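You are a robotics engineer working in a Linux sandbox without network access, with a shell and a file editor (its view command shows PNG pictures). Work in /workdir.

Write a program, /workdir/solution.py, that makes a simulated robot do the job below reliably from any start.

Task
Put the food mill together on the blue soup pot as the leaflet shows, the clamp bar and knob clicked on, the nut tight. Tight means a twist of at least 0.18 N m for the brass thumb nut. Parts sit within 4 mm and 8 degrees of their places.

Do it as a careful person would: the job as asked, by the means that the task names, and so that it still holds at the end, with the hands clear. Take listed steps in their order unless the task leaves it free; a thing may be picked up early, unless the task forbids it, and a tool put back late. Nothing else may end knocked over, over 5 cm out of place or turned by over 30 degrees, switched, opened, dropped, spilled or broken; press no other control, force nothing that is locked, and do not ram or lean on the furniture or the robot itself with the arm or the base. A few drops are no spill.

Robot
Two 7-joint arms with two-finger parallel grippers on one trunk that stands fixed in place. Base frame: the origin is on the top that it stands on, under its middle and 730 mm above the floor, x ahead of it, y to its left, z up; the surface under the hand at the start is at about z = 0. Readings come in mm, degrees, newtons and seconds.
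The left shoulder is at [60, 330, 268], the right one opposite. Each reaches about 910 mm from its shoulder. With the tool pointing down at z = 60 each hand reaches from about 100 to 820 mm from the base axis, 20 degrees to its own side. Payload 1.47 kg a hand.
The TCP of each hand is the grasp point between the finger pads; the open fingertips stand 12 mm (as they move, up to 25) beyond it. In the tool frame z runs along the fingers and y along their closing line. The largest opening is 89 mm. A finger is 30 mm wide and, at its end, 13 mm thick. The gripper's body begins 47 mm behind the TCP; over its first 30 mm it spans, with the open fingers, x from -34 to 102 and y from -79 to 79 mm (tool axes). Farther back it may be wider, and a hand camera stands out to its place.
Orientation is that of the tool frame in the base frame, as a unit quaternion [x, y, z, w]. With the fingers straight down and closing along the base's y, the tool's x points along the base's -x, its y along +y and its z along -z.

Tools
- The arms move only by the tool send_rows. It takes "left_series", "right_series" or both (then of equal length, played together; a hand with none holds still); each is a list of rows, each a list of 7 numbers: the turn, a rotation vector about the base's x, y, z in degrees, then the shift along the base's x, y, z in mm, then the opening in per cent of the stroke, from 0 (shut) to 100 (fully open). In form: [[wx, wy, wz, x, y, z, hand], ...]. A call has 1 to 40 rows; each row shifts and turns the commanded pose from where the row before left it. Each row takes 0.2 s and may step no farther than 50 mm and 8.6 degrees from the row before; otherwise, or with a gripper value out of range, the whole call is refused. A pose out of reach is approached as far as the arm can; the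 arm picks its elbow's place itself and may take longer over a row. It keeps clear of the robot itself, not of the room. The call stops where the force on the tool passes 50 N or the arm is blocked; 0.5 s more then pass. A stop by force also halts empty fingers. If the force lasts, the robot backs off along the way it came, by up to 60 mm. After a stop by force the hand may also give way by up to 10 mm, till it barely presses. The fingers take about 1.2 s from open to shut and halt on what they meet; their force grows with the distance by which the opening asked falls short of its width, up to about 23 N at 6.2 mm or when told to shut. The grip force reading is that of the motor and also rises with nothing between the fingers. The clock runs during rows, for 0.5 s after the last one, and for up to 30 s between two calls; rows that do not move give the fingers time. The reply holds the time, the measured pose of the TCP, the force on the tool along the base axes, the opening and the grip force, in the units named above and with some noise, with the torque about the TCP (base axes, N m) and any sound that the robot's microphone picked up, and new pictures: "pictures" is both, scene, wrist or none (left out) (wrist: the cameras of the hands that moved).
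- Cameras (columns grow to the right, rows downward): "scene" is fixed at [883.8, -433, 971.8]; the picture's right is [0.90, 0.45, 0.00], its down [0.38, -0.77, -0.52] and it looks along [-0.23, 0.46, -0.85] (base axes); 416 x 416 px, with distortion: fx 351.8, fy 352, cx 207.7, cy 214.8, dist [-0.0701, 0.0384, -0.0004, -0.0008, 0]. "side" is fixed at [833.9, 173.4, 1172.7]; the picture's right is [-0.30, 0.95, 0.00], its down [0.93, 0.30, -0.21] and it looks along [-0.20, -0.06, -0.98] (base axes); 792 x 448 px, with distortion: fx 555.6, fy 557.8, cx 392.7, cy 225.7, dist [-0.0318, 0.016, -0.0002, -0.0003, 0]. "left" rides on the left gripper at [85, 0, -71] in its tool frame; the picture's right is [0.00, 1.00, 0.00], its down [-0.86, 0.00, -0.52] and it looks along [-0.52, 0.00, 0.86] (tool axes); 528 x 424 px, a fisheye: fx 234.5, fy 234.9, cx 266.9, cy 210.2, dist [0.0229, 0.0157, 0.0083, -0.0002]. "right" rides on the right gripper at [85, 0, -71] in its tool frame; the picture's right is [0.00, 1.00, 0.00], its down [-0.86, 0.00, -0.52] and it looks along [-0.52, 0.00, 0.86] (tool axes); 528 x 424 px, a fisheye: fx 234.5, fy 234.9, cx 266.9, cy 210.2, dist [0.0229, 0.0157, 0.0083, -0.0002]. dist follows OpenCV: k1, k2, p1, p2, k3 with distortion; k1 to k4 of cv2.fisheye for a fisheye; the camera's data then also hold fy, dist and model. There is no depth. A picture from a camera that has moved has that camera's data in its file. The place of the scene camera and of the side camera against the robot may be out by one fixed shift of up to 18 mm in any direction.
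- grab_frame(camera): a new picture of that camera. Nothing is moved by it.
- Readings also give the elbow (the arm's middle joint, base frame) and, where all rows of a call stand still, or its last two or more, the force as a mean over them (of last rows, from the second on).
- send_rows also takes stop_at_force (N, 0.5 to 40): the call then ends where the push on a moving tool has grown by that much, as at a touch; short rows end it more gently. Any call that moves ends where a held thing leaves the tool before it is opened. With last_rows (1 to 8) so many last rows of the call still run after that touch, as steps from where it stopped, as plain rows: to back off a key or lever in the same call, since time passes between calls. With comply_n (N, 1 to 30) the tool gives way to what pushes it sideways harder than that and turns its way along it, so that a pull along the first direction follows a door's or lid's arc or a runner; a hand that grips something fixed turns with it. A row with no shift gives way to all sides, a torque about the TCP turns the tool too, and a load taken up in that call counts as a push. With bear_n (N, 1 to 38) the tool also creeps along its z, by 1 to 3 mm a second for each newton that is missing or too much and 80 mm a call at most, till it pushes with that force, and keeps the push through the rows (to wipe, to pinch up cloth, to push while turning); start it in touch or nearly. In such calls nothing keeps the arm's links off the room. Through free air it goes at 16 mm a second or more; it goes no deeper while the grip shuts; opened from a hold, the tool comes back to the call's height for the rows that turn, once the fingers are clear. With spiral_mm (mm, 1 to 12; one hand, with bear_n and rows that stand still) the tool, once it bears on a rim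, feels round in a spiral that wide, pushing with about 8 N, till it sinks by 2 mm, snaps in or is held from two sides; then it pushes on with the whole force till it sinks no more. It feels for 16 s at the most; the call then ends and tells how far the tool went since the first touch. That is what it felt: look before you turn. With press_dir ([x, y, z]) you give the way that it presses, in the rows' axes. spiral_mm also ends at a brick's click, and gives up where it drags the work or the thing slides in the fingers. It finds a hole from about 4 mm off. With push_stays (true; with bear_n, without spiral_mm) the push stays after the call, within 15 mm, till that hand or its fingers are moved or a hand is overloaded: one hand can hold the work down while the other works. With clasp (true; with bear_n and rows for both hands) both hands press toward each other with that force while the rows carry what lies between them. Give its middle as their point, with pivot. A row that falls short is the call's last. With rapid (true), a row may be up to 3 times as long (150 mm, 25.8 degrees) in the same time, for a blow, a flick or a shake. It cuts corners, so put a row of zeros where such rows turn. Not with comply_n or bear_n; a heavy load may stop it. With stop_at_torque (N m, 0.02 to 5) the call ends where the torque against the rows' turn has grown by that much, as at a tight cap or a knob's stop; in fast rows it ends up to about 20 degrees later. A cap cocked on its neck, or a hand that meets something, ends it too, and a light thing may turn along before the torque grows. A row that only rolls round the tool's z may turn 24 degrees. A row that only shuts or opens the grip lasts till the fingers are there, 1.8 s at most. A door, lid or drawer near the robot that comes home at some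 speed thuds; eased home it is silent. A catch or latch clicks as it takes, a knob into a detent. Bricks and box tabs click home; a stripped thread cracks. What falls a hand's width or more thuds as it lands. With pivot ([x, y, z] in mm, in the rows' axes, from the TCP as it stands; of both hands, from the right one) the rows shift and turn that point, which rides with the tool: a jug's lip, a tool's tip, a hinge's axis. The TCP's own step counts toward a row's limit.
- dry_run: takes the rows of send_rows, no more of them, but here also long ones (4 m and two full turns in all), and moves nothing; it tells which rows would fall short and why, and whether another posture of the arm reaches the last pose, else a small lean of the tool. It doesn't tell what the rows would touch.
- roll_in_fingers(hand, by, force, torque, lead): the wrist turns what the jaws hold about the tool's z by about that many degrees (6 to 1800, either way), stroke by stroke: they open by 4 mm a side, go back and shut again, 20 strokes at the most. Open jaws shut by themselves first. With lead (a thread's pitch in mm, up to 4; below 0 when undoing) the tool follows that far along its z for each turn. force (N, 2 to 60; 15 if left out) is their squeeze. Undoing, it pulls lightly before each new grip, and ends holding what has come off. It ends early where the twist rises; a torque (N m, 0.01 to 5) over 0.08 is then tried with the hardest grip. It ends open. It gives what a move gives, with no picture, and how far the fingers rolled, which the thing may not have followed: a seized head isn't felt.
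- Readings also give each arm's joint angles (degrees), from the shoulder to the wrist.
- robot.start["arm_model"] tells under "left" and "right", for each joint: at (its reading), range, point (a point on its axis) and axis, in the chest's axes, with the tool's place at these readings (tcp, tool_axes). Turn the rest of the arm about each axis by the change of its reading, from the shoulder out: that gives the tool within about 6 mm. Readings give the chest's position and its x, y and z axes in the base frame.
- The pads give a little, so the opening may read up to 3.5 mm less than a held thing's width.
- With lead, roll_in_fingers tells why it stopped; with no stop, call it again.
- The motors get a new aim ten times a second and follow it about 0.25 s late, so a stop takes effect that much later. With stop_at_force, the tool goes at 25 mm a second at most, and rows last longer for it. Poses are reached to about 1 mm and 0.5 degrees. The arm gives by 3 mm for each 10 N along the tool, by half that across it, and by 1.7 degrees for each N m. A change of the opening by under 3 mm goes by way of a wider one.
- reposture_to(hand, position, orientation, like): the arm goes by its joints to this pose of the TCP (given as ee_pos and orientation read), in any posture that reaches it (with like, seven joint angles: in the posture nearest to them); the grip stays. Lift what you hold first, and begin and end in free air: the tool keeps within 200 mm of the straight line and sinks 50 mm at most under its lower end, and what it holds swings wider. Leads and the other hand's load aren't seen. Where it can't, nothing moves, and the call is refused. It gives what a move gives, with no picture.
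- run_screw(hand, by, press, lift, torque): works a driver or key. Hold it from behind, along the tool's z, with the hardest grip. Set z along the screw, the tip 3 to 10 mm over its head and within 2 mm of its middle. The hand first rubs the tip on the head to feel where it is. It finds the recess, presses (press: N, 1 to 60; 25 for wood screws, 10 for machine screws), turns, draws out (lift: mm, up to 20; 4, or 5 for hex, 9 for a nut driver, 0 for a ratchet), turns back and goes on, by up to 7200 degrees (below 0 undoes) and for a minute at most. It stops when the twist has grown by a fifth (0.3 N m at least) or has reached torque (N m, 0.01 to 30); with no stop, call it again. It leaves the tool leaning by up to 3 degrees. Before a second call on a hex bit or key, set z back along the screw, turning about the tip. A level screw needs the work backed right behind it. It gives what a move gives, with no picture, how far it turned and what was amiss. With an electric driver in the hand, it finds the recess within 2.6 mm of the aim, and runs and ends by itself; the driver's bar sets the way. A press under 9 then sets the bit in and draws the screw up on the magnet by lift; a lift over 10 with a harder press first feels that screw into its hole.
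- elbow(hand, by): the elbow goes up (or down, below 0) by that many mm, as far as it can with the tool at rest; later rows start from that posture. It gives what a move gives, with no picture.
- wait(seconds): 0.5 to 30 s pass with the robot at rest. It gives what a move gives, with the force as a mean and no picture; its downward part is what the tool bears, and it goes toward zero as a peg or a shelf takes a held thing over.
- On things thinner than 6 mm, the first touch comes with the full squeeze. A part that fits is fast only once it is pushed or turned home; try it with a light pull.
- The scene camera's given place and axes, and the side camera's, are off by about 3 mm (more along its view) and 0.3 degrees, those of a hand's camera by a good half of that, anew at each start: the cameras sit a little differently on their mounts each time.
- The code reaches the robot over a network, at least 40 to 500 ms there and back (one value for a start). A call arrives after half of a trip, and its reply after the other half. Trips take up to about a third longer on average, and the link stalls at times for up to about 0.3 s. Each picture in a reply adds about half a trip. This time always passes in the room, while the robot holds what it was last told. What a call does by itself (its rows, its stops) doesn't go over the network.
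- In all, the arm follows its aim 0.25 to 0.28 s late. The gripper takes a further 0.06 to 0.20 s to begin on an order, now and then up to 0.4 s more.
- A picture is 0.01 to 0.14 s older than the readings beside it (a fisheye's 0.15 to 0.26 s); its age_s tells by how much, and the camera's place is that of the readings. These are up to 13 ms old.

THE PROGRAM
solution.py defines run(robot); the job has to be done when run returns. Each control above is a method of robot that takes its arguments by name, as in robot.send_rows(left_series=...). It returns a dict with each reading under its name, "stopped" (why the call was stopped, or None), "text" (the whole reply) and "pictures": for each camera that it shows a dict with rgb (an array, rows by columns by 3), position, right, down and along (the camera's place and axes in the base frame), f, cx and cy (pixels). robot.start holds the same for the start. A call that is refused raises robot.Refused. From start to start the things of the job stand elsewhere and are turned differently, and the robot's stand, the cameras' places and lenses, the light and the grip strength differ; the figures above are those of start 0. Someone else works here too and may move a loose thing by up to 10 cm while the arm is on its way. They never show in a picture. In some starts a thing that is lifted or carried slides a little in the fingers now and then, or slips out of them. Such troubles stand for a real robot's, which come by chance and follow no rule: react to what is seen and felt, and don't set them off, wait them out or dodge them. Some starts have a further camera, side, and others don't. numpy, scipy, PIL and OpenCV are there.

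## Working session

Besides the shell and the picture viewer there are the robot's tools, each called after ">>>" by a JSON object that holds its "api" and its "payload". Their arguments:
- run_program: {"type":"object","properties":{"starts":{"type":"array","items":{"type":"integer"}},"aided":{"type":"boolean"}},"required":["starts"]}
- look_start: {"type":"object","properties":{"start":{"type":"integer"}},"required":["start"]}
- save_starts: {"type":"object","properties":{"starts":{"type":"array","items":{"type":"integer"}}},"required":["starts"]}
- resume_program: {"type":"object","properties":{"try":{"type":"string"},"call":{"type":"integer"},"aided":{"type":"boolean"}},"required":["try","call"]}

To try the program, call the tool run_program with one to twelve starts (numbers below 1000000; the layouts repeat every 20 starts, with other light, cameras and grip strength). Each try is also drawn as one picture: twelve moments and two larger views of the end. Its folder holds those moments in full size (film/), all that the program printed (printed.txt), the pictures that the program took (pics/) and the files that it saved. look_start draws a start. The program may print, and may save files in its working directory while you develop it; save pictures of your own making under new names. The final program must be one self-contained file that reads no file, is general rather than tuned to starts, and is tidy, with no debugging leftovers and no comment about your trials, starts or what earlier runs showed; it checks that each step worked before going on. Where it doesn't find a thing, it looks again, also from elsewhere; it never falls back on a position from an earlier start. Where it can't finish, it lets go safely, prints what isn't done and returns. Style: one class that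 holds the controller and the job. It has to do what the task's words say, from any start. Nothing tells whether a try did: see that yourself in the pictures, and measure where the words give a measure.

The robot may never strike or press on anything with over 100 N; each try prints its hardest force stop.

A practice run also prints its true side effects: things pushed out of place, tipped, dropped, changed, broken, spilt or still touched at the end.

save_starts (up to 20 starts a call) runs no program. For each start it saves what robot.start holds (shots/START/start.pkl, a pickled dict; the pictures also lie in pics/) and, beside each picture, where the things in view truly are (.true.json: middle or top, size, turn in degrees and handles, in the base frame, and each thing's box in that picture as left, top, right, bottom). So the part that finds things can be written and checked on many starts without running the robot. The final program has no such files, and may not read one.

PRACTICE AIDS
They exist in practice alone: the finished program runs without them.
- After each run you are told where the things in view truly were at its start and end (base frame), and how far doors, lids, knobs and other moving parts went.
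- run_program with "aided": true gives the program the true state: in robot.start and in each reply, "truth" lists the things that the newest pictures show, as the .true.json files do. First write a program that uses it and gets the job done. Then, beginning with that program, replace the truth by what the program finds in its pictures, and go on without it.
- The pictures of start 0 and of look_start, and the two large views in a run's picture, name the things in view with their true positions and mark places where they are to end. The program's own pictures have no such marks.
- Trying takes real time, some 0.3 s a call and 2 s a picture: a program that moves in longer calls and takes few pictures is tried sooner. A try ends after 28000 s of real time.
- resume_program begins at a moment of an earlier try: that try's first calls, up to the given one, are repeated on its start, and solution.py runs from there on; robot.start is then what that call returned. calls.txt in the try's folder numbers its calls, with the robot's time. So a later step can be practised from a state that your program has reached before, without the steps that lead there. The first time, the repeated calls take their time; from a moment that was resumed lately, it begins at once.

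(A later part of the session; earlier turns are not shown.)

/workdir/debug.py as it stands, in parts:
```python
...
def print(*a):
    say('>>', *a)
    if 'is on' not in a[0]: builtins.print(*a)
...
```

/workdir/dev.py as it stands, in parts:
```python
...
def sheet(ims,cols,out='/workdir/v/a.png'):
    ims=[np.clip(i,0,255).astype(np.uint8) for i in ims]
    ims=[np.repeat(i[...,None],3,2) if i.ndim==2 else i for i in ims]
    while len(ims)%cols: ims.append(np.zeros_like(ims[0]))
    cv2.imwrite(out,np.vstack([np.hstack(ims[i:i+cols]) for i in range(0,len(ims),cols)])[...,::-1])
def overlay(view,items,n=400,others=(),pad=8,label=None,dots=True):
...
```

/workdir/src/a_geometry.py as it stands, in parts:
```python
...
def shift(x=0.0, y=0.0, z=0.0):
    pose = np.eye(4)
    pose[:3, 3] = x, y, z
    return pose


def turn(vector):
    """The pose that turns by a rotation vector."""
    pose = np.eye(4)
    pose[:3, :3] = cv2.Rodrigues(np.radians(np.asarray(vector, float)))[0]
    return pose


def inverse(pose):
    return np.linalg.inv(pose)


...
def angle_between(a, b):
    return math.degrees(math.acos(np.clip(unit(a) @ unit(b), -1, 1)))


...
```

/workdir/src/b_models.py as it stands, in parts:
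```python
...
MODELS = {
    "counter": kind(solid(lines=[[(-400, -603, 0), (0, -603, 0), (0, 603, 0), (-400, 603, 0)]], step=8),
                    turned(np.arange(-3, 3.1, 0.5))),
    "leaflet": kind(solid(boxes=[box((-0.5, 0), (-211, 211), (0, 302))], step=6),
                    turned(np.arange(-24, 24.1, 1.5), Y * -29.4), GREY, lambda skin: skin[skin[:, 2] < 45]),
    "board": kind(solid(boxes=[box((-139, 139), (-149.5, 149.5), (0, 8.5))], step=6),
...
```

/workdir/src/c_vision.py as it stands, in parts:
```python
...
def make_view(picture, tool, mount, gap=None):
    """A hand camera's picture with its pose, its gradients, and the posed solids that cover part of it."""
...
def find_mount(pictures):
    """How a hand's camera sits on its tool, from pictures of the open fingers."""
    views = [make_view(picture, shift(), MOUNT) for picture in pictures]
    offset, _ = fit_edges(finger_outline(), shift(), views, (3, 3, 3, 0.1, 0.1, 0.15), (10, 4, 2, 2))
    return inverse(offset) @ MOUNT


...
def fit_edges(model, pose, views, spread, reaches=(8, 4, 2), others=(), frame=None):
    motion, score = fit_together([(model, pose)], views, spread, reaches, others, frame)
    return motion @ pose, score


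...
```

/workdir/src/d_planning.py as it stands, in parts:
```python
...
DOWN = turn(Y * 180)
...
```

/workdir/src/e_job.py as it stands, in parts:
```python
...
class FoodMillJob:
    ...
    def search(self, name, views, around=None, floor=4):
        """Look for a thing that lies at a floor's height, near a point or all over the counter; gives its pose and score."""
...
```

```bash
cd /workdir; cat runs/039_start72/trace.txt | cut -c1-260; echo ------; head -40 runs/039_start86/trace.txt | cut -c1-260; echo -----; tail -30 runs/039_start71/trace.txt | cut -c1-260
```

```text
8s #8     steer left 7 [  80.  -49.  -45.  127.  -32.   92. -134.] -> [  25.  -30.  -10.  130.   -5.   80. -163.]
13s #13     steer right 5 [  78.  -46.  -54.  120.  -35.   91. -146.] -> [  40.  -25.  -33.  122.  -14.   79. -167.]
24s #19 survey (0,)
24s #19 DRAWN [465.9  53.8   0. ] y0.0 t0.0 [ 0. -0. -0.]
56s #21     steer left 2 [   4.    9.  -19.   96.    3.   75. -106.] -> [  18.   10.  -35.   96.    6.   76. -108.]
70s #30 search hopper 0.30  [ 457.3 -323.9    8.7] y80.8 t0.0 
70s #30 APPROACH hopper None
83s #37     steer right 4 [ 42. -20. -35. 120. -14.  80. -48.] -> [  8. -16.  -6. 120.  -4.  79. -56.]
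96s #45 survey (0,)
96s #45   track True [0.66] [-0.   0.5  0.1] 
------
5s #4     steer right 3 [  64.  -30.  -25.  120.  -12.   88. -138.] -> [  38.  -26.   -7.  120.   -3.   86. -147.]
16s #10 survey (0,)
72s #26   track True [0.77] [ 0.8 -0.5  0.3] 
110s #49   track True [0.08] [-26.8 -13.7   0. ] 
110s #49 DRAWN [642.4 -43.5   0.3] y0.0 t0.0 [-0. -0.  0.]
144s #55 search hopper 0.65  [ 484.4 -310.1    9.3] y-89.8 t0.0 
144s #55 APPROACH hopper right final=True cost 45.0 w6 gap 22 grip [51.8 61.7 60.5] pitch 18 goalyaw -135 j [ -8  24  -1 101  10  71 -63]
159s #62   grip True moved(tool) [-0.1  3.5  1.4] [-2.5 -0.2  0.1] [0.45, 0.29, 0.47, 0.17] gap 5.1 
159s #62 pick_up True gap 5.1
178s #68   grip True moved(tool) [1.  2.  1.5] [-1.2  0.8 -0.1] [0.49, 0.31, 0.42, 0.19] gap 5.1 
178s #68   track True [0.7] [-0.4  0.3 -0. ] 
190s #72     guarded False left [0.2 0.5 3. ] F [-0.1, 0.0, -2.4] part [642.2 -42.9  69.1] y-135.0 t0.1
190s #72 lower True [642.2 -42.9  69.1] y-135.0 t0.1 aim [642.  -43.3  70.3] y-135.0 t0.0
207s #78 SITS hopper True [0.54, 0.54] [642.4 -42.9  69.7] y-134.8 t0.2 off [ 0.3  0.3 -0.6] 
207s #78 >> The hopper is on.
228s #84 search disc 0.81  [466.5 185.9   7.3] y29.8 t0.0 
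228s #84 APPROACH disc right final=True cost 5.6 w11.6 gap 27.6 grip [-0. -0. 29.] pitch 0 goalyaw 180 j [46 45  8 74 -6 61 43]
252s #91   grip True moved(tool) [-0.5 -0.1  0.8] [ 0.7 -0.3  0. ] [0.76, 0.76, 0.75, 0.71] gap 12.1 
252s #91 pick_up True gap 12.1
270s #97   grip True moved(tool) [-0.1  0.1  0.1] [-0.3 -0.1 -0. ] [0.73, 0.73, 0.72, 0.73] gap 12.1 
270s #97   track True [0.5] [0. 0. 0.] 
270s #97   measure hopper True [0.53] [642.9 -43.4  70.7] y-135.1 t0.3 
282s #101     guarded False left [0.1 0.2 3.6] F [0.3, 0.7, 0.6] part [643.1 -43.2  72.4] y180.0 t0.4
282s #101 lower True [643.1 -43.2  72.4] y180.0 t0.4 aim [642.9 -43.4  72.8] y-180.0 t0.3
298s #107   track True [0.49] [0. 0. 0.] 
298s #107 SITS disc True [0.67, 0.67] [642.  -43.2  72.1] y-180.0 t0.9 off [-1.1  0.2 -0.7] 
298s #107 >> The disc is on.
336s #116 search paddle 0.58  [405.9 386.9   7.8] y75.7 t0.0 
336s #116 APPROACH paddle left final=True cost 5.4 w12.4 gap 28.4 grip [ 1.2  0.7 78.9] pitch 10 goalyaw 135 j [ 18 -19 -35 149  -1  46 -88]
370s #123   grip True moved(tool) [ 0.6 -0.5  0.6] [0.  0.3 0.7] [0.25, 0.28, 0.19, 0.14] gap 12.5 
370s #123 pick_up True gap 12.5
389s #129   grip True moved(tool) [-0.6 -2.2 -1.3] [ 1.3 -0.5  0.3] [0.23, 0.19, 0.21, 0.21] gap 12.5 
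389s #129   track False [0.15] [0. 0. 0.] 
412s #133   grip True moved(tool) [-1.   1.6 -0.5] [-0.9 -0.8 -1.4] [0.19, 0.2, 0.2, 0.21] gap 12.5 
412s #133   track True [0.14] [  3.3 -34.5   0. ] 
425s #137   grip True moved(tool) [-2.1  0.4 -0.1] [-0.2 -1.7  0.1] [0.19, 0.21, 0.16, 0.19] gap 12.5 
425s #137   track True [0.57] [0. 0. 0.] 
425s #137   measure disc True [0.69] [647.5 -78.8  72.1] y-160.0 t0.1 
434s #139     guarded False left [ 0.3  0.4 24.7] F [0.7, 0.7, -1.5] part [647.5 -78.3 117.7] y154.6 t0.2
440s #141     guarded False left [ 1.8  0.4 24.1] F [1.1, 1.3, -0.4] part [648.9 -78.9 117.1] y154.7 t0.2
-----
2712s #802   track True [0.51] [0. 0. 0.] 
2712s #802 search knob 0.58  [439.7  60.1  -0.4] y-0.0 t0.0 
2712s #802 search nut 0.70  [ 692.2 -347.2   -0.7] y-0.0 t0.0 
2712s #802 search crank 0.20  [ 720.  -297.    12.5] y-84.5 t30.2 
2765s #817   track True [0.51] [0. 0. 0.] 
2765s #817 search crank 0.34  [734.7 326.4  12.3] y85.4 t71.5 
2765s #817 search crank 0.34  [734.8 326.4  12.1] y85.2 t71.1 
2765s #817 search crank 0.34 76 [734.8 326.4  12.1] y85.2 t71.1 
2765s #817 search crank 0.34 92 [734.8 326.4  12.1] y85.2 t71.1 
2765s #817 search crank 0.34 144 [734.8 326.4  12.1] y85.2 t71.1 
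2804s #821     steer left 2 [ 42.  32. -36.  98.  11.  44.  28.] -> [ 31.  29. -22.  98.   0.  44.  34.]
2814s #825 search crank 0.05  [648.4 306.5  13.5] y87.2 t75.8 
2814s #825 APPROACH crank None
2827s #828     steer left 1 [ -4.  25.   2.  89.  -4.  60. -75.] -> [ -0.  25.  -3.  89.  -1.  60. -76.]
2887s #850 survey (0,)
2887s #850   track True [0.51] [0. 0. 0.] 
2887s #850 search knob 0.60  [439.9  60.1  -0.6] y-0.0 t0.0 
2887s #850 search nut 0.72  [ 693.3 -347.4   -2.6] y-0.0 t0.0 
2887s #850 search crank 0.22  [125.1 305.2  25. ] y-31.5 t20.9 
2912s #855     steer right 3 [ 40. -21. -25. 119.  -9.  80. -72.] -> [ 16. -19.  -5. 119.  -2.  80. -79.]
2945s #868   track True [0.51] [0. 0. 0.] 
2945s #868 search crank 0.37  [734.1 385.3  14.4] y-83.2 t71.1 
2945s #868 search crank 0.37  [734.1 385.3  14.5] y-82.9 t70.7 
2945s #868 search crank 0.37 76 [734.1 385.3  14.5] y-82.9 t70.7 
2945s #868 search crank 0.37 92 [734.1 385.3  14.5] y-82.9 t70.7 
2945s #868 search crank 0.37 144 [734.1 385.3  14.5] y-82.9 t70.7 
2990s #874 search crank 0.07  [736.1 384.7  12.6] y-85.5 t73.6 
2990s #874 APPROACH crank None
2990s #874 >> Stopped: the crank won't go in its place. Not done: putting the crank on, putting the nut on, putting the knob on, tightening the nut, setting the mill true.
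3003s #877 END ['pot', 'hopper', 'disc', 'paddle', 'spring', 'bar'] cpu 792 elbow-wall 206 j1 -5.1 steps 129
```

```bash
cd /workdir; ls runs/039_start86 runs/039_start78; sed -n 20,52p runs/039_start86/calls.txt | cut -c1-220; head -8 runs/039_start78/trace.txt | cut -c1-200; tail -n +40 runs/039_start86/trace.txt | cut -c1-200 | head -50; grep -n "def draw_near" -A16 solution.py
```

```text
runs/039_start78:
pics
printed.txt
solution.py
trace.txt

runs/039_start86:
pics
printed.txt
solution.py
trace.txt
8s #6     steer right 5 [  77.  -38.  -46.  127.  -27.   82. -138.] -> [  38.  -25.  -18.  129.   -8.   76. -156.]
18s #12 survey (0,)
55s #17     steer left 4 [ 40. -11. -46. 109.  -8.  78. -94.] -> [   5.   -7.  -15.  109.   -2.   78. -100.]
81s #32   track True [0.74] [-1.3 -0.4  0.1] 
100s #42 DRAWN [639.6 -46.3   0.1] y-0.0 t0.0 [-0. -0.  0.]
132s #48 search hopper 0.52  [ 471.8 -403.6    8.2] y177.6 t0.0 
132s #48 APPROACH hopper right final=True cost 23.7 w6 gap 22 grip [ 27.5 -75.7  60.5] pitch 18 goalyaw -135 j [ 12  -8  -1 146 -27  43  12]
149s #55   grip True moved(tool) [ 0.9 -5.2  2.2] [3.3 0.8 0.2] [0.23, 0.46, 0.17, 0.39] gap 5.7 
440s #141     guarded False left [ 1.8  0.4 24.1] F [1.1, 1.3, -0.4] part [648.9 -78.9 117.1] y154.7 t0.2
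442s #142   grip True moved(tool) [-0.1  1.1 -0.8] [-0.6 -0.2 -0.6] [0.22, 0.22, 0.17, 0.2] gap 12.3 
449s #144     guarded False left [-0.4  0.4 28.4] F [0.1, 0.6, -0.8] part [646.3 -78.8 121.4] y155.1 t0.2
456s #146     guarded False left [-0.4  0.3 26.7] F [2.1, 1.6, -0.6] part [647.3 -79.2 119.7] y154.5 t0.2
462s #148     guarded False left [ 0.   0.5 26.8] F [1.3, 0.9, -1.0] part [648.2 -79.5 119.8] y154.8 t0.2
468s #150     guarded False left [-0.5 -1.  24.3] F [0.8, 1.0, -1.4] part [648.4 -78.7 117.3] y154.8 t0.2
470s #151   grip True moved(tool) [ 0.1  1.2 -0.2] [-0.7  0.  -0.5] [0.22, 0.23, 0.18, 0.21] gap 12.3 
478s #153     guarded False left [ 0.3 -0.1 28.3] F [1.3, 0.9, -0.9] part [646.7 -80.  121.3] y154.7 t0.3
484s #155     guarded False left [ 0.1  0.1 26.2] F [2.1, 0.1, -1.5] part [646.4 -77.4 119.2] y154.7 t0.1
491s #157     guarded False left [ 0.3 -0.4 29.1] F [1.0, 1.0, -0.8] part [645.8 -79.5 122.1] y155.2 t0.2
497s #159     guarded False left [-0.1  0.  23.8] F [0.0, -0.1, -1.0] part [648.9 -77.8 116.8] y154.6 t0.3
497s #159 lower False [648.9 -77.8 116.8] y154.6 t0.3 aim [647.5 -78.8  76. ] y154.8 t0.1
510s #164   grip False moved(tool) [0. 0. 0.] [-0. -0.  0.] [0.18, 0.2, 0.18, 0.21] gap 12.3 
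528s #169   grip False moved(tool) [0. 0. 0.] [-0. -0.  0.] [0.11, 0.14, 0.1, 0.14] gap 12.6 
534s #171     guarded False left [ 0.5 -0.1 23.6] F [0.4, 0.5, -0.5] part [406.4 386.6  19.4] y75.6 t0.2
538s #173 set down
550s #176     steer left 3 [ 13. -20. -31. 150.   4.  46. -95.] -> [  -9.  -17.   -9.  150.   14.   48. -103.]
558s #179     steer left 1 [-11. -34. -10. 117.  11.  98. -93.] -> [-18. -34.  -6. 117.  13.  98. -96.]
566s #182     steer left 2 [-18. -39.  -8. 120.  13. 101. -96.] -> [  1. -42. -18. 121.   6.  99. -87.]
570s #183    ! left hand out of reach, approached as far as the arm can: row 11 (row 11: the arm is stretched; short by 29.0 mm and 0.0 degrees)
575s #185     steer left 1 [-11.   7. -61.  23.  64. 160. -87.] -> [ -4.   6. -61.  26.  56. 158. -88.]
580s #186    ! left hand out of reach, approached as far as the arm can: row 15 (row 15: the arm is stretched; short by 23.0 mm and 0.0 degrees)
582s #187 search paddle 0.32  [564.8 243.2  57.8] y172.1 t110.5 
582s #187 APPROACH paddle None
592s #188     steer left 1 [-39.   8.  -9.  21.  48. 155. -79.] -> [-38.   6.  -9.  23.  46. 155. -80.]
623s #198 survey (0,)
623s #198   track True [0.53] [0. 0. 0.] 
1706:    def draw_near(self):
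1707-        """Take a pot that stands too far off by its rim, and draw it nearer."""
1708-        for _ in range(3):
1709-            if not (self.pull().any() and self.track(self.look_over(self.poses["pot"])) and self.pull().any()):
1710-                return
1711-            pot, step = self.poses["pot"], self.pull()
1712-            hand, grasp = self.from_above(carry(pot, Z * 88) + 68.7 * unit(step), heading(step) + 90)
1713-            held = self.close_at(hand, grasp, 24) and 1 < self.gap(hand) < 8
1714-            if held:
1715-                self.move(hand, shift(*step) @ self.aims[hand], 4, stop_at_force=20)
1716-                self.poses["pot"] = shift(*(self.tool(hand) - grasp)[:2, 3]) @ pot
1717-            self.let_go(hand, 24)
1718-            if held:
1719-                return
1720-
1721-    def shut_in(self, name):
1722-        """Whether a part lies so near the pot that the fingers won't get at it beside the mill."""sed: can't read runs/039_start86/calls.txt: No such file or directory
```

```bash
cd /workdir; ls runs/039_start86/pics | tr '\n' ' '; cat runs/039_start86/printed.txt | head; cat runs/039_start78/trace.txt | cut -c1-200 | tail -n +8 | head -50
```

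```text
000_left.json 000_left.png 000_right.json 000_right.png 000_scene.json 000_scene.png 000_side.json 000_side.png 001_left.json 001_left.png 001_right.json 001_right.png 007_left.json 007_left.png 007_right.json 007_right.png 009_left.json 009_left.png 009_right.json 009_right.png 012_left.json 012_left.png 012_right.json 012_right.png 022_right.json 022_right.png 028_right.json 028_right.png 033_right.json 033_right.png 052_right.json 052_right.png 057_right.json 057_right.png 062_right.json 062_right.png 067_right.json 067_right.png 069_right.json 069_right.png 078_right.json 078_right.png 083_right.json 083_right.png 086_right.json 086_right.png 096_right.json 096_right.png 098_right.json 098_right.png 103_right.json 103_right.png 106_right.json 106_right.png 114_right.json 114_right.png 119_right.json 119_right.png 121_right.json 121_right.png 131_right.json 131_right.png 133_right.json 133_right.png 141_left.json 141_left.png 144_left.json 144_left.png 152_left.json 152_left.png 157_left.json 157_left.png 159_left.json 159_left.png 162_left.json 162_left.png 164_left.json 164_left.png 166_left.json 166_left.png 168_left.json 168_left.png 174_left.json 174_left.png 184_left.json 184_left.png 196_left.json 196_left.png 199_left.json 199_left.png 204_left.json 204_left.png 221_left.json 221_left.png 224_left.json 224_left.png 230_left.json 230_left.png 230_right.json 230_right.png 232_left.json 232_left.png 232_right.json 232_right.png 234_left.json 234_left.png 234_right.json 234_right.png 236_left.json 236_left.png 236_right.json 236_right.png 149s #55   grip True moved(tool) [ 0.9 -5.2  2.2] [3.3 0.8 0.2] [0.23, 0.46, 0.17, 0.39] gap 5.7 
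149s #55 pick_up True gap 5.7
170s #61   grip True moved(tool) [-0.  -0.4 -0.4] [ 0.1 -0.  -0. ] [0.47, 0.48, 0.26, 0.25] gap 5.7 
170s #61   track True [0.72] [-0.3 -1.1 -0.4] 
185s #65     guarded False left [-0.2 -0.1  2.5] F [-0.6, -0.6, -1.4] part [638.9 -47.8  68.7] y-135.1 t0.1
185s #65 lower True [638.9 -47.8  68.7] y-135.1 t0.1 aim [639.3 -47.5  70.3] y-135.0 t0.0
201s #71 SITS hopper True [0.52, 0.52] [639.  -47.5  69.8] y-135.3 t0.4 off [-0.3 -0.  -0.5] 
201s #71 >> The hopper is on.
224s #76 search disc 0.69  [485.6  71.3   3.6] y-0.0 t5.7 
224s #76 APPROACH disc right final=True cost 5.9 w11.6 gap 27.6 grip [-0.  0. 29.] pitch 0 goalyaw -90 j [ 29  30  17  97 -10  54 -10]
247s #83   grip True moved(tool) [0.2 0.5 1.2] [ 0.4 -0.1  0.1] [0.62, 0.61, 0.61, 0.61] gap 11.7 
247s #83 pick_up True gap 11.7
263s #88   grip True moved(tool) [-0.2  0.6 -0.2] [-0.   0.4  0.3] [0.62, 0.62, 0.54, 0.62] gap 11.7 
263s #88   track True [0.47] [0. 0. 0.] 
263s #88   measure hopper True [0.49] [638.5 -47.   70.2] y-135.4 t0.2 
277s #92     guarded False left [0.9 0.5 4.2] F [0.0, 1.0, -0.8] part [639.5 -46.5  73. ] y-90.1 t0.1
277s #92 lower True [639.5 -46.5  73. ] y-90.1 t0.1 aim [638.5 -47.   72.8] y-90.0 t0.2
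293s #98   track True [0.42] [0. 0. 0.] 
293s #98 SITS disc True [0.49, 0.49] [639.1 -46.9  75.1] y-90.0 t2.5 off [0.2 0.1 2.3] 
293s #98 >> The disc is on.
325s #107 search paddle 0.61  [417.4 366.    7.5] y65.6 t0.0 
325s #107 APPROACH paddle left final=True cost 5.5 w12.4 gap 28.4 grip [ 1.2  0.7 78.9] pitch 10 goalyaw 135 j [   5  -14  -18  146    8   48 -101]
362s #114   grip True moved(tool) [ 0.  -0.3 -0.2] [-0.1 -0.4  0.1] [0.66, 0.66, 0.2, 0.66] gap 12.9 
362s #114 pick_up True gap 12.9
383s #120   grip True moved(tool) [-0.7 -0.2  2. ] [ 0.3 -0.4 -0.1] [0.56, 0.56, 0.31, 0.23] gap 12.9 
383s #120   track True [0.41] [0. 0. 0.] 
383s #120   measure disc True [0.39] [640.  -47.6  75.1] y-89.6 t0.1 
398s #124     guarded False left [-0.8  0.9  3.4] F [0.1, 0.1, -0.9] part [638.9 -46.8  75.4] y135.0 t0.2
398s #124 lower True [638.9 -46.8  75.4] y135.0 t0.2 aim [640.  -47.6  76. ] y135.1 t0.1
415s #130   track True [0.41] [0. 0. 0.] 
415s #130 SITS paddle False [0.54, 0.57] [639.  -46.5  76.4] y142.1 t0.4 off [-1.6  0.8  0.4] 
451s #140 search paddle 0.59 70.48907156154155 [639.  -47.1  76.3] y143.6 t0.0 
451s #140 APPROACH paddle right final=True cost 4.0 w12.4 gap 28.4 grip [ 0.  -0.  77.5] pitch 0 goalyaw 135 j [ 17  38  14  68  -8  75 -67]
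476s #147   grip True moved(tool) [ 0.   0.1 -0.2] [-0.1 -0.1  0.5] [0.63, 0.63, 0.63, 0.63] gap 12.4 
476s #147 pick_up True gap 12.4
488s #151   grip True moved(tool) [-0.2 -0.1  0.4] [ 0.1  0.  -0.1] [0.56, 0.56, 0.56, 0.55] gap 12.4 
488s #151   track True [0.39] [0. 0. 0.] 
488s #151   measure disc True [0.33] [639.4 -47.6  75.1] y-89.9 t0.0 
501s #155     guarded False left [0.3 0.3 4. ] F [-0.4, -0.1, -1.6] part [639.6 -47.2  76. ] y134.9 t0.1
501s #155 lower True [639.6 -47.2  76. ] y134.9 t0.1 aim [639.4 -47.6  76. ] y134.7 t0.0
517s #161   track True [0.37] [0. 0. 0.] 
517s #161 SITS paddle True [0.58, 0.58] [639.7 -47.2  76.3] y135.4 t0.2 off [0.4 0.3 0.3] 
517s #161 >> The paddle is on.
```

```bash
cd /workdir; cat > t71.py <<'E'
from dev import *
ims=[cv2.imread(f'runs/039_start86/pics/{n}_left.png')[...,::-1] for n in (141,144,152,157,159,162,164,166,168)]
sheet(ims,3)
E
python t71.py
```

```text
(no output)
```

View /workdir/v/a.png

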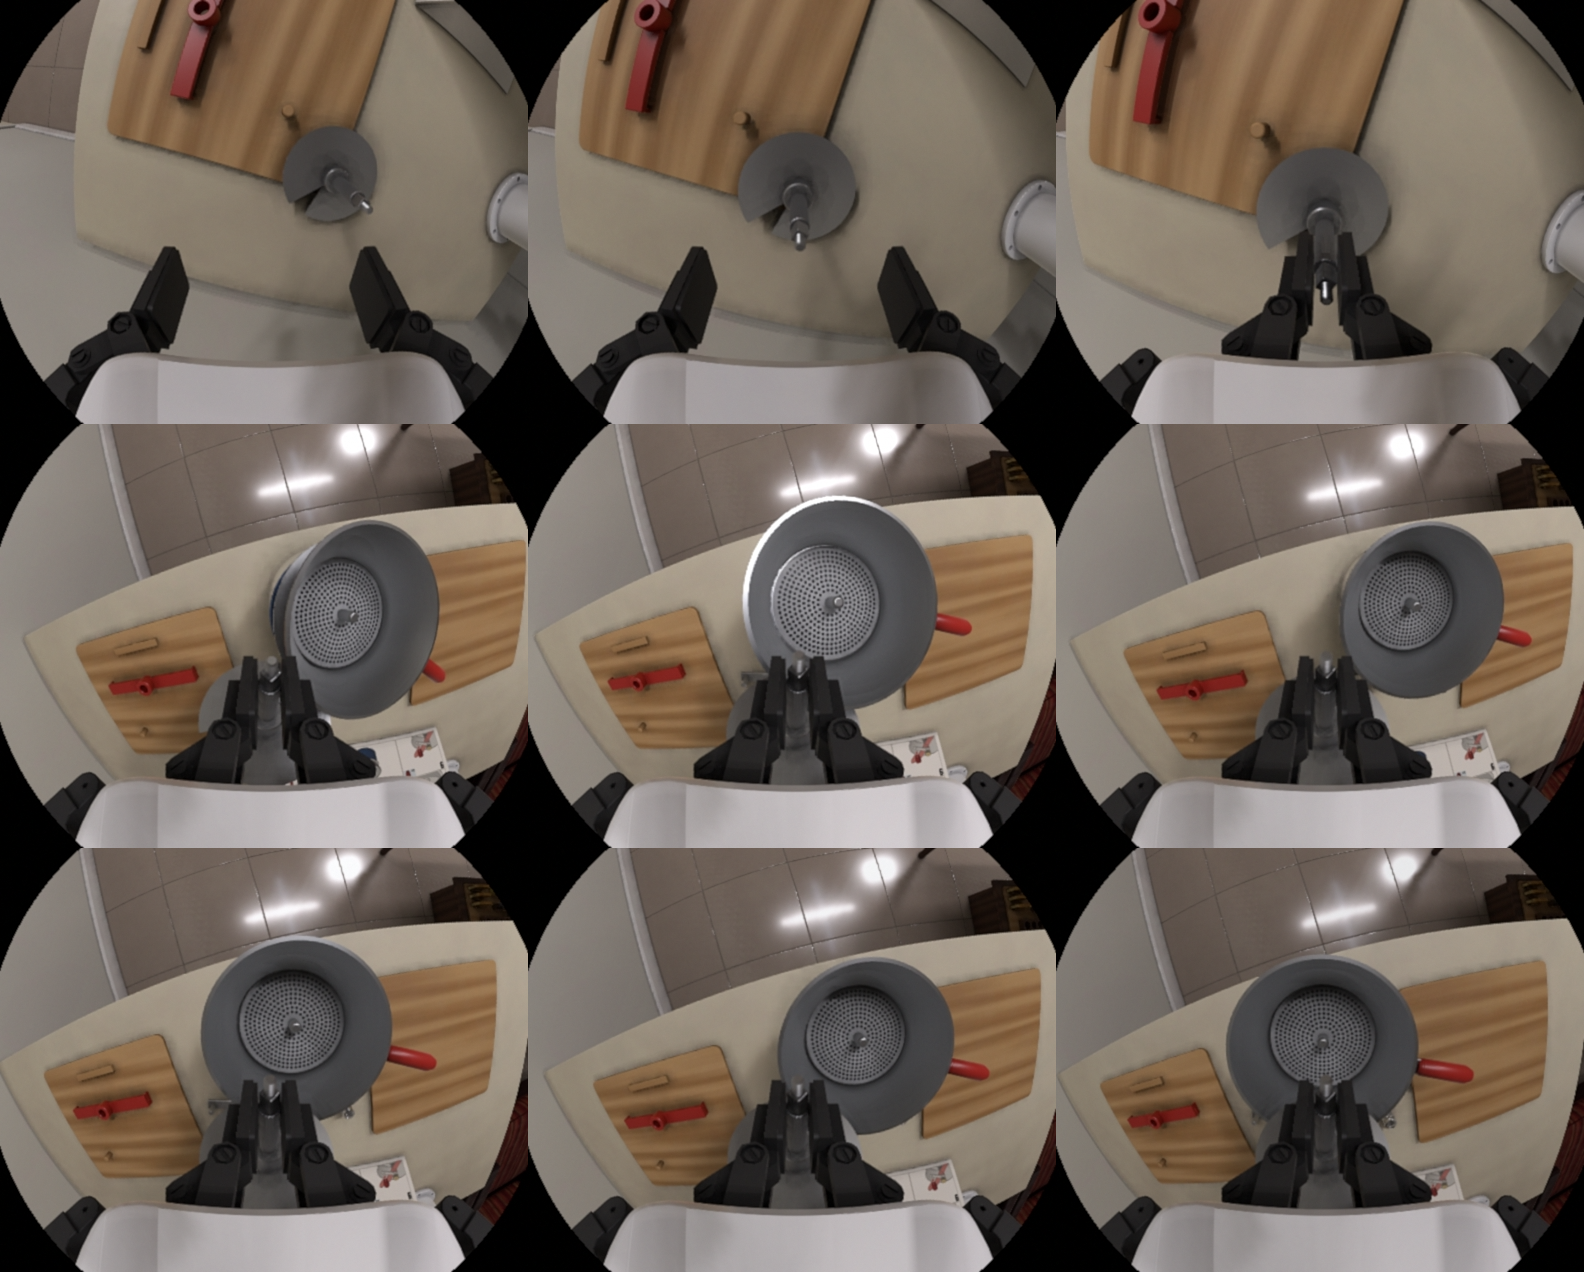

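```bash
cd /workdir; cat runs/039_start86/pics/152_left.json; cat > t72.py <<'E'
from dev import *
def pic(n):
    p=json.load(open(f'runs/039_start86/pics/{n:03d}_left.json')); p['rgb']=cv2.imread(f'runs/039_start86/pics/{n:03d}_left.png')[...,::-1].copy(); return p
mount=find_mount([pic(n) for n in (1,7,9,12)])
m=MODELS['paddle']; ims=[]
for n in (152,157,159,162,164):
    v=make_view(pic(n),shift(),mount,12.5); out=[]
    for yaw in range(0,360,15):
      for pitch in range(-50,51,10):
        # paddle in the tool frame
        T=shift(z=12)@turn(Y*pitch)@DOWN@turn(Z*yaw)@shift(z=-67)
        P,s=fit_edges(m,T,[v],(2,0.4,3,1.5,4,4),(6,4,2,2)); out.append((s,yaw,pitch,P))
    out.sort(key=lambda o:-o[0])
    for s,y,p,P in out[:3]: print(n,round(s,2),y,p,inverse(P)[:3,3],'ang',round(angle_between(P[:3,2],-Z),1),P[:3,2])
    ims.append(overlay(v,[(m,out[0][3])]))
sheet(ims,3)
E
python t72.py
```

```text
{"position": [425.0, 317.7, 195.8], "right": [-0.9632, -0.2686, -0.0017], "down": [-0.2514, 0.8996, 0.3572], "along": [-0.0944, 0.3445, -0.934], "f": 234.5, "cx": 266.9, "cy": 210.2, "fy": 234.9, "dist": [0.0229, 0.0157, 0.0083, -0.0002], "model": "fisheye", "age_s": 0.234}152 0.29 15 -10 [ 5.09 -1.39 80.03] ang 13.4 [ 0.23  0.   -0.97]
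152 0.28 90 -10 [-0.65 -3.35 81.62] ang 12.1 [ 0.21  0.02 -0.98]
152 0.28 180 -10 [-1.87 -0.79 83.23] ang 10.6 [ 0.18 -0.03 -0.98]
157 0.2 210 -30 [-5.83  3.09 77.57] ang 30.5 [ 0.51  0.02 -0.86]
157 0.2 165 10 [ 2.58  0.95 78.8 ] ang 11.7 [-0.2   0.   -0.98]
157 0.2 180 -30 [-8.42 -0.42 75.96] ang 30.5 [ 0.51 -0.01 -0.86]
159 0.28 45 10 [-2.18  2.27 78.14] ang 11.6 [-0.2  -0.01 -0.98]
159 0.27 60 10 [-1.27  2.57 77.63] ang 11.2 [-0.19 -0.01 -0.98]
159 0.27 195 10 [ 3.52 -0.59 80.75] ang 13.2 [-0.23  0.02 -0.97]
162 0.17 345 -20 [ 3.28  1.81 79.23] ang 19.9 [ 0.34 -0.04 -0.94]
162 0.17 60 10 [-0.15  0.89 78.84] ang 10.8 [-0.19  0.01 -0.98]
162 0.16 285 -40 [ 2.06  7.61 77.83] ang 38.3 [ 0.62  0.01 -0.79]
164 0.28 15 20 [-4.15  0.7  79.49] ang 17.3 [-0.3   0.03 -0.95]
164 0.28 0 20 [-4.38 -0.58 79.67] ang 17.7 [-0.3   0.03 -0.95]
164 0.27 30 20 [-3.53  1.7  78.92] ang 17.0 [-0.29  0.03 -0.96]
```

View /workdir/v/a.png

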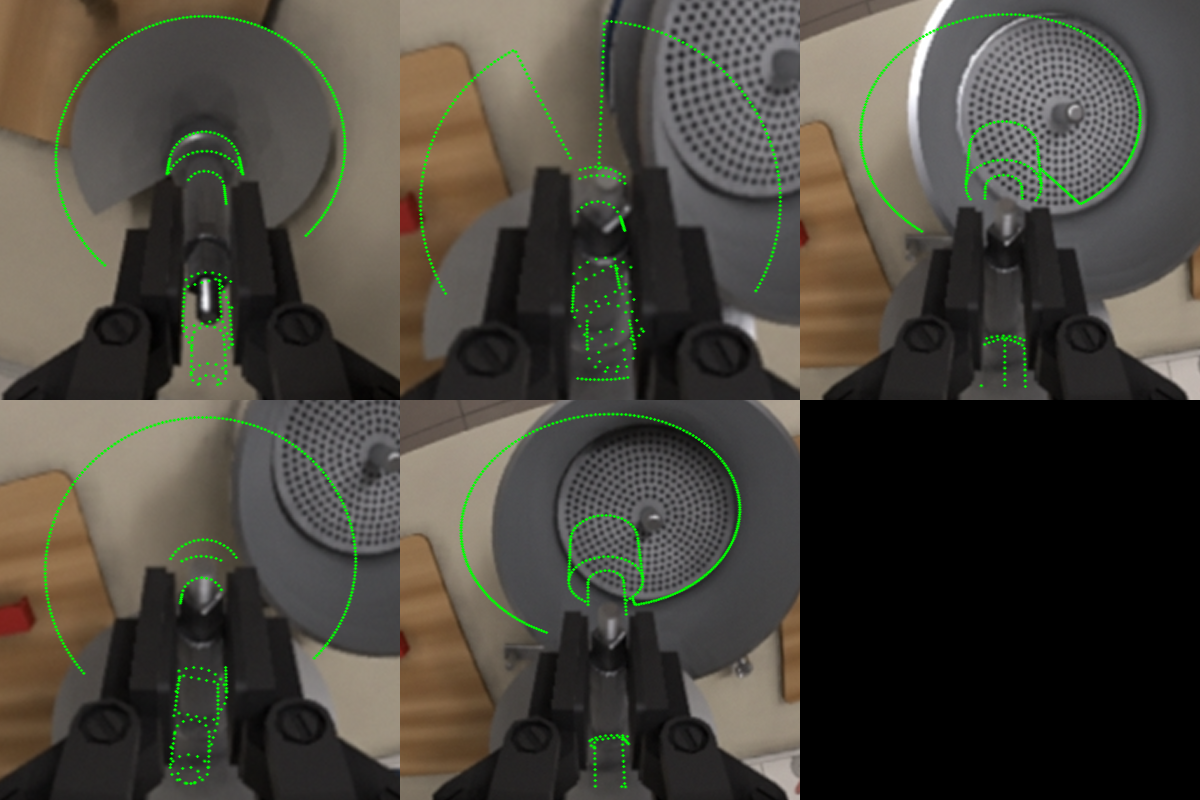

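```bash
cd /workdir; cat > t73.py <<'E'
import glob,re,collections,numpy as np
S=collections.defaultdict(list)
for f in sorted(glob.glob('runs/03[0-9]_*/trace.txt')):
    name=None
    for l in open(f):
        m=re.search(r'APPROACH (\w+) (left|right)',l)
        if m: name=m[1]
        m=re.search(r'grip (True|False) moved\(tool\) \[([^\]]*)\] \[([^\]]*)\] \[([^\]]*)\] gap ([\d.]+)(.*)',l)
        if m and name:
            sc=[float(x) for x in m[4].split(',')]; sc=sc[-2:] if name=='spring' else sc
            S[name].append((max(sc),m[1],np.array(m[2].split(),float),np.array(m[3].split(),float),f[5:-10],l.split()[1],m[6]))
for n,v in S.items():
    s=np.array([x[0] for x in v if x[1]=='True']); print(n,len(v),np.percentile(s,[0,2,5,10,50,90]).round(2))
    for x in v:
        if x[1]=='True' and (np.linalg.norm(x[2])>4.5 and n!='hopper' or x[0]<0.36 and n not in('spring',)or x[0]<.25): print('    ',x[0],x[2],x[3],x[4],x[5],x[6])
E
python t73.py
```

```text
hopper 100 [0.4  0.41 0.42 0.42 0.48 0.51]
disc 88 [0.55 0.58 0.6  0.61 0.67 0.73]
     0.66 [ 0.  -0.   7.7] [ 0.6 -0.2 -0. ] 037_start36 #67  [err [ 0.3  1.  -1.6] y90 t1]
paddle 100 [0.19 0.21 0.23 0.28 0.61 0.68]
     0.28 [ 1.6 -1.   8.1] [ 0.7  0.9 -3.1] 039_start79 #84  
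     0.19 [-0.3  0.5 -0.2] [-0.4 -0.2 -0.6] 039_start79 #90  
     0.22 [-0.3 -0.8  1.8] [ 0.6 -0.3 -0.9] 039_start79 #95  
     0.25 [ 8.6 -0.6  1.3] [ 0.2  6.3 -1. ] 039_start79 #104  
     0.28 [-7.9  2.2  2.7] [-1.3 -6.5 -0.4] 039_start79 #121  
     0.28 [ 0.6 -0.5  0.6] [0.  0.3 0.7] 039_start86 #123  
     0.23 [-0.6 -2.2 -1.3] [ 1.3 -0.5  0.3] 039_start86 #129  
     0.21 [-1.   1.6 -0.5] [-0.9 -0.8 -1.4] 039_start86 #133  
     0.21 [-2.1  0.4 -0.1] [-0.2 -1.7  0.1] 039_start86 #137  
     0.22 [-0.1  1.1 -0.8] [-0.6 -0.2 -0.6] 039_start86 #142  
     0.23 [ 0.1  1.2 -0.2] [-0.7  0.  -0.5] 039_start86 #151  
spring 82 [0.29 0.36 0.36 0.39 0.46 0.53]
bar 90 [0.26 0.51 0.64 0.68 0.8  0.83]
     0.82 [ 0.2 -0.1  8.2] [0.2 0.1 0.2] 031_start20 #165  [err [-0.7  0.1 -1.8] y109 t3]
     0.26 [-0.4  0.5  2.2] [ 1.7 -4.1  1.6] 037_start36 #276  [err [ 0.1 -4.4 14.9] y-175 t21]
     0.27 [-0.5 -1.   0.4] [ 0.5 -1.9 -1.3] 037_start36 #278  [err [-0.  -3.2 14.4] y-173 t25]
crank 74 [0.24 0.28 0.35 0.42 0.54 0.61]
     0.24 [1.4 0.1 1.1] [-0.6  3.4 -0.7] 035_start50 #194  [err [-3.   2.7 -1.8] y-145 t11]
     0.28 [-0.2 -0.1  0.1] [-1.1  0.8 -0.9] 035_start50 #201  [err [ 3.4  0.4 -2.7] y85 t2]
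     0.28 [ 2.   3.2 -1. ] [-1.2  2.4  2.4] 035_start50 #210  [err [ 1.4 -0.9 -7.1] y86 t9]
     0.47 [ 1.2  2.  -8.6] [1.  6.7 2.4] 035_start50 #219  [err [ 0.5  1.1 -2.1] y88 t7]
     0.44 [-2.1 -1.7 13. ] [ 2.2 -5.4 -0.4] 037_start26 #349  [err [ 0.4 -0.8 10.1] y74 t5]
     0.32 [-0.4  1.4  5.9] [-1.1  0.7  0.6] 037_start36 #391  [err [ 0.9 -0.8 11.6] y-95 t10]
     0.6 [-4.9 -0.7  0.2] [ 0.7 -8.   2.4] 038_start67 #188  
     0.59 [4.8 2.9 0.3] [ 1.7 -0.5  6. ] 039_start71 #194  
nut 129 [0.46 0.47 0.63 0.66 0.75 0.8 ]
     0.48 [3.9 0.  2.5] [-0.1 -4.8 -0.3] 036_start15 #437  [err [-1.3  6.8 17.1] y141 t33]
knob 81 [0.43 0.46 0.54 0.58 0.67 0.77]
```

```bash
cd /workdir; cat > t72.py <<'E'
from dev import *
def pic(n,r='039_start86'):
    p=json.load(open(f'runs/{r}/pics/{n:03d}_left.json')); p['rgb']=cv2.imread(f'runs/{r}/pics/{n:03d}_left.png')[...,::-1].copy(); return p
mount=find_mount([pic(n) for n in (1,7,9,12)])
m=MODELS['paddle']; ims=[]
for n in (152,157,159):
    v=make_view(pic(n),shift(),mount,12.5); out=[]
    for dz in range(0,31,5):
      for pitch in range(-50,51,10):
       for yaw in (0,15,30):
        T=shift(z=18)@turn(Y*pitch)@DOWN@turn(Z*yaw)@shift(z=-61-dz)
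        P,s=fit_edges(m,T,[v],(2,0.4,3,1.5,4,4),(6,4,2,2)); out.append((s,dz,pitch,P))
    out.sort(key=lambda o:-o[0])
    for s,y,p,P in out[:5]: print(n,round(s,2),y,p,inverse(P)[:3,3],'ang',round(angle_between(P[:3,2],-Z),1),P[:3,2])
    ims.append(overlay(v,[(m,out[0][3])]))
sheet(ims,3)
E
python t72.py; grep -n "paddle" -A28 runs/039_start79/trace.txt | cut -c1-170 | head -70; ls runs/039_start79/pics | grep png | tr '\n' ' '
```

```text
152 0.56 25 -10 [  1.37   0.14 102.7 ] ang 11.0 [ 0.19  0.   -0.98]
152 0.56 20 -10 [  1.52   0.   102.4 ] ang 11.1 [ 0.19  0.   -0.98]
152 0.54 25 -10 [  2.14  -1.35 101.09] ang 11.8 [ 0.2   0.01 -0.98]
152 0.54 20 -10 [  2.35  -1.46 100.81] ang 11.9 [ 0.21  0.01 -0.98]
152 0.54 25 -10 [  1.84  -0.49 101.94] ang 11.4 [ 0.2   0.01 -0.98]
157 0.19 10 -50 [15.47 -3.79 84.13] ang 48.0 [ 0.74 -0.01 -0.67]
157 0.19 5 -50 [15.15 -3.66 80.14] ang 48.1 [ 0.74  0.   -0.67]
157 0.19 0 -50 [14.95 -4.   75.46] ang 47.9 [ 0.74 -0.01 -0.67]
157 0.19 20 -10 [ 3.72 -1.95 99.79] ang 9.4 [ 0.16 -0.   -0.99]
157 0.19 5 -30 [ 8.03  0.51 81.3 ] ang 30.5 [ 0.51 -0.02 -0.86]
159 0.27 5 20 [-9.63  0.21 84.79] ang 20.3 [-0.35 -0.02 -0.94]
159 0.27 0 20 [-4.56 -0.29 76.41] ang 19.3 [-0.33  0.02 -0.94]
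159 0.26 5 10 [-2.68  1.26 83.  ] ang 10.6 [-0.18  0.   -0.98]
159 0.26 30 0 [  0.38  -0.04 109.69] ang 0.8 [ 0.01 -0.   -1.  ]
159 0.26 5 10 [-3.46  0.33 82.98] ang 10.9 [-0.19 -0.02 -0.98]
26:264s #77 search paddle 0.63  [456.3 459.5   7.8] y107.9 t0.0 
27:264s #77 APPROACH paddle left final=True cost 4.5 w12.4 gap 28.4 grip [-0.   0.  77.5] pitch 0 goalyaw 105 j [  11   -3  -29  136   -2   47 -103]
28-298s #84   grip True moved(tool) [ 1.6 -1.   8.1] [ 0.7  0.9 -3.1] [0.23, 0.28, 0.23, 0.13] gap 12.6 
29-298s #84 pick_up True gap 12.6
30-317s #90   grip True moved(tool) [-0.3  0.5 -0.2] [-0.4 -0.2 -0.6] [0.19, 0.18, 0.17, 0.18] gap 12.6 
31-317s #90   track True [0.53] [0. 0. 0.] 
32-317s #90   measure disc True [0.62] [508.5  29.4  73.5] y30.3 t0.1 
33-327s #92     guarded False left [ 0.3 -1.1 24.4] F [0.6, 0.2, -1.6] part [508.7  28.2 117.4] y105.9 t0.1
34-334s #94     guarded False left [-0.5  0.7 24. ] F [0.1, -0.9, -1.4] part [508.4  30.8 117. ] y105.4 t0.3
35-336s #95   grip True moved(tool) [-0.3 -0.8  1.8] [ 0.6 -0.3 -0.9] [0.22, 0.22, 0.21, 0.2] gap 12.6 
36-345s #97     guarded False left [ 0.7 -0.3 16.8] F [0.5, 0.2, -1.5] part [508.5  29.1 109.8] y105.7 t0.3
37-352s #99     guarded False left [-0.2  0.9 21.3] F [0.7, 0.2, -1.4] part [507.4  30.4 114.3] y105.7 t0.2
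38-360s #101     guarded False left [ 1.4 -1.5 14.7] F [0.5, -1.1, -1.2] part [511.1  28.4 107.7] y105.7 t0.3
39-367s #103     guarded False left [-0.3 -1.9 15.3] F [0.7, -2.1, -1.6] part [508.9  27.7 108.3] y105.7 t0.3
40-369s #104   grip True moved(tool) [ 8.6 -0.6  1.3] [ 0.2  6.3 -1. ] [0.21, 0.21, 0.25, 0.2] gap 12.6 
41-378s #106     guarded False left [ 0.6 -0.  19.1] F [1.1, -1.7, -0.8] part [510.3  30.1 112.1] y105.7 t0.2
42-385s #108     guarded False left [ 0.2 -0.7 18.3] F [0.5, -1.9, -1.7] part [508.1  27.9 111.3] y105.6 t0.4
43-393s #110     guarded False left [-0.4 -0.4 20.3] F [-0.2, -0.3, -0.3] part [506.3  28.4 113.3] y105.7 t0.3
44-400s #112     guarded False left [-0.1  0.6 21. ] F [0.4, -1.4, -1.1] part [509.1  30.7 114. ] y105.7 t0.0
45-400s #112 lower False [509.1  30.7 114. ] y105.7 t0.0 aim [508.5  29.4  76. ] y105.7 t0.1
46-413s #117   grip False moved(tool) [0. 0. 0.] [ 0.  0. -0.] [0.14, 0.16, 0.15, 0.14] gap 12.6 
47-426s #121   grip True moved(tool) [-7.9  2.2  2.7] [-1.3 -6.5 -0.4] [0.21, 0.26, 0.17, 0.28] gap 12.6 
48-433s #123     guarded False left [ 0.2  0.4 33.2] F [-0.6, 0.0, 0.3] part [456.6 460.1  29. ] y108.0 t0.1
49-438s #125 set down
50:451s #129 search paddle 0.64  [456.7 468.2   7.3] y101.4 t9.2 
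51:472s #133 search paddle 0.64  [456.7 468.    6.7] y101.7 t9.2 
52:472s #133 APPROACH paddle left final=True cost 4.9 w12.4 gap 28.4 grip [-0.   0.  77.5] pitch 0 goalyaw 106 j [  -3    1  -23  131   11   52 -112]
53-485s #135     guarded True left [-1.8  1.5  1.4] F [0.8, -0.3, 0.0] None
54-498s #140   grip True moved(tool) [-0.9  0.1  0.2] [ 0.  -0.6  0.4] [0.7, 0.7, 0.2, 0.7] gap 12.7 
55-498s #140 pick_up True gap 12.7
56-518s #146   grip True moved(tool) [-0.6  0.1  4.2] [-0.1 -0.5 -0.5] [0.58, 0.59, 0.32, 0.26] gap 12.7 
57-518s #146   track True [0.42] [0. 0. 0.] 
58-518s #146   measure disc True [0.37] [505.5  35.   73.4] y30.6 t0.1 
59-531s #150     guarded False left [-0.3  0.5  4.1] F [1.0, 0.0, -1.6] part [504.9  35.4  76.1] y106.0 t0.1
60-531s #150 lower True [504.9  35.4  76.1] y106.0 t0.1 aim [505.5  35.   76. ] y105.9 t0.1
61-547s #156   track True [0.42] [0. 0. 0.] 
62:547s #156 SITS paddle True [0.61, 0.61] [505.5  35.3  75.7] y109.1 t0.1 off [ 0.1  0.2 -0.3] 
63:547s #156 >> The paddle is on.
64-575s #161 search spring 0.49  [663.8 127.6  -1. ] y-156.7 t0.0 
000_left.png 000_right.png 000_scene.png 000_side.png 001_left.png 001_right.png 006_left.png 006_right.png 008_left.png 008_right.png 011_left.png 011_right.png 019_right.png 022_right.png 031_right.png 038_right.png 041_right.png 052_right.png 054_right.png 064_left.png 067_left.png 076_left.png 080_left.png 082_left.png 092_left.png 095_left.png 100_left.png 103_left.png 111_left.png 116_left.png 118_left.png 124_left.png 135_left.png 148_left.png 150_left.png 155_left.png 161_left.png 164_left.png 166_left.png 168_left.png 176_left.png 181_left.png 183_left.png 192_left.png 194_left.png 197_left.png 200_left.png 
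```

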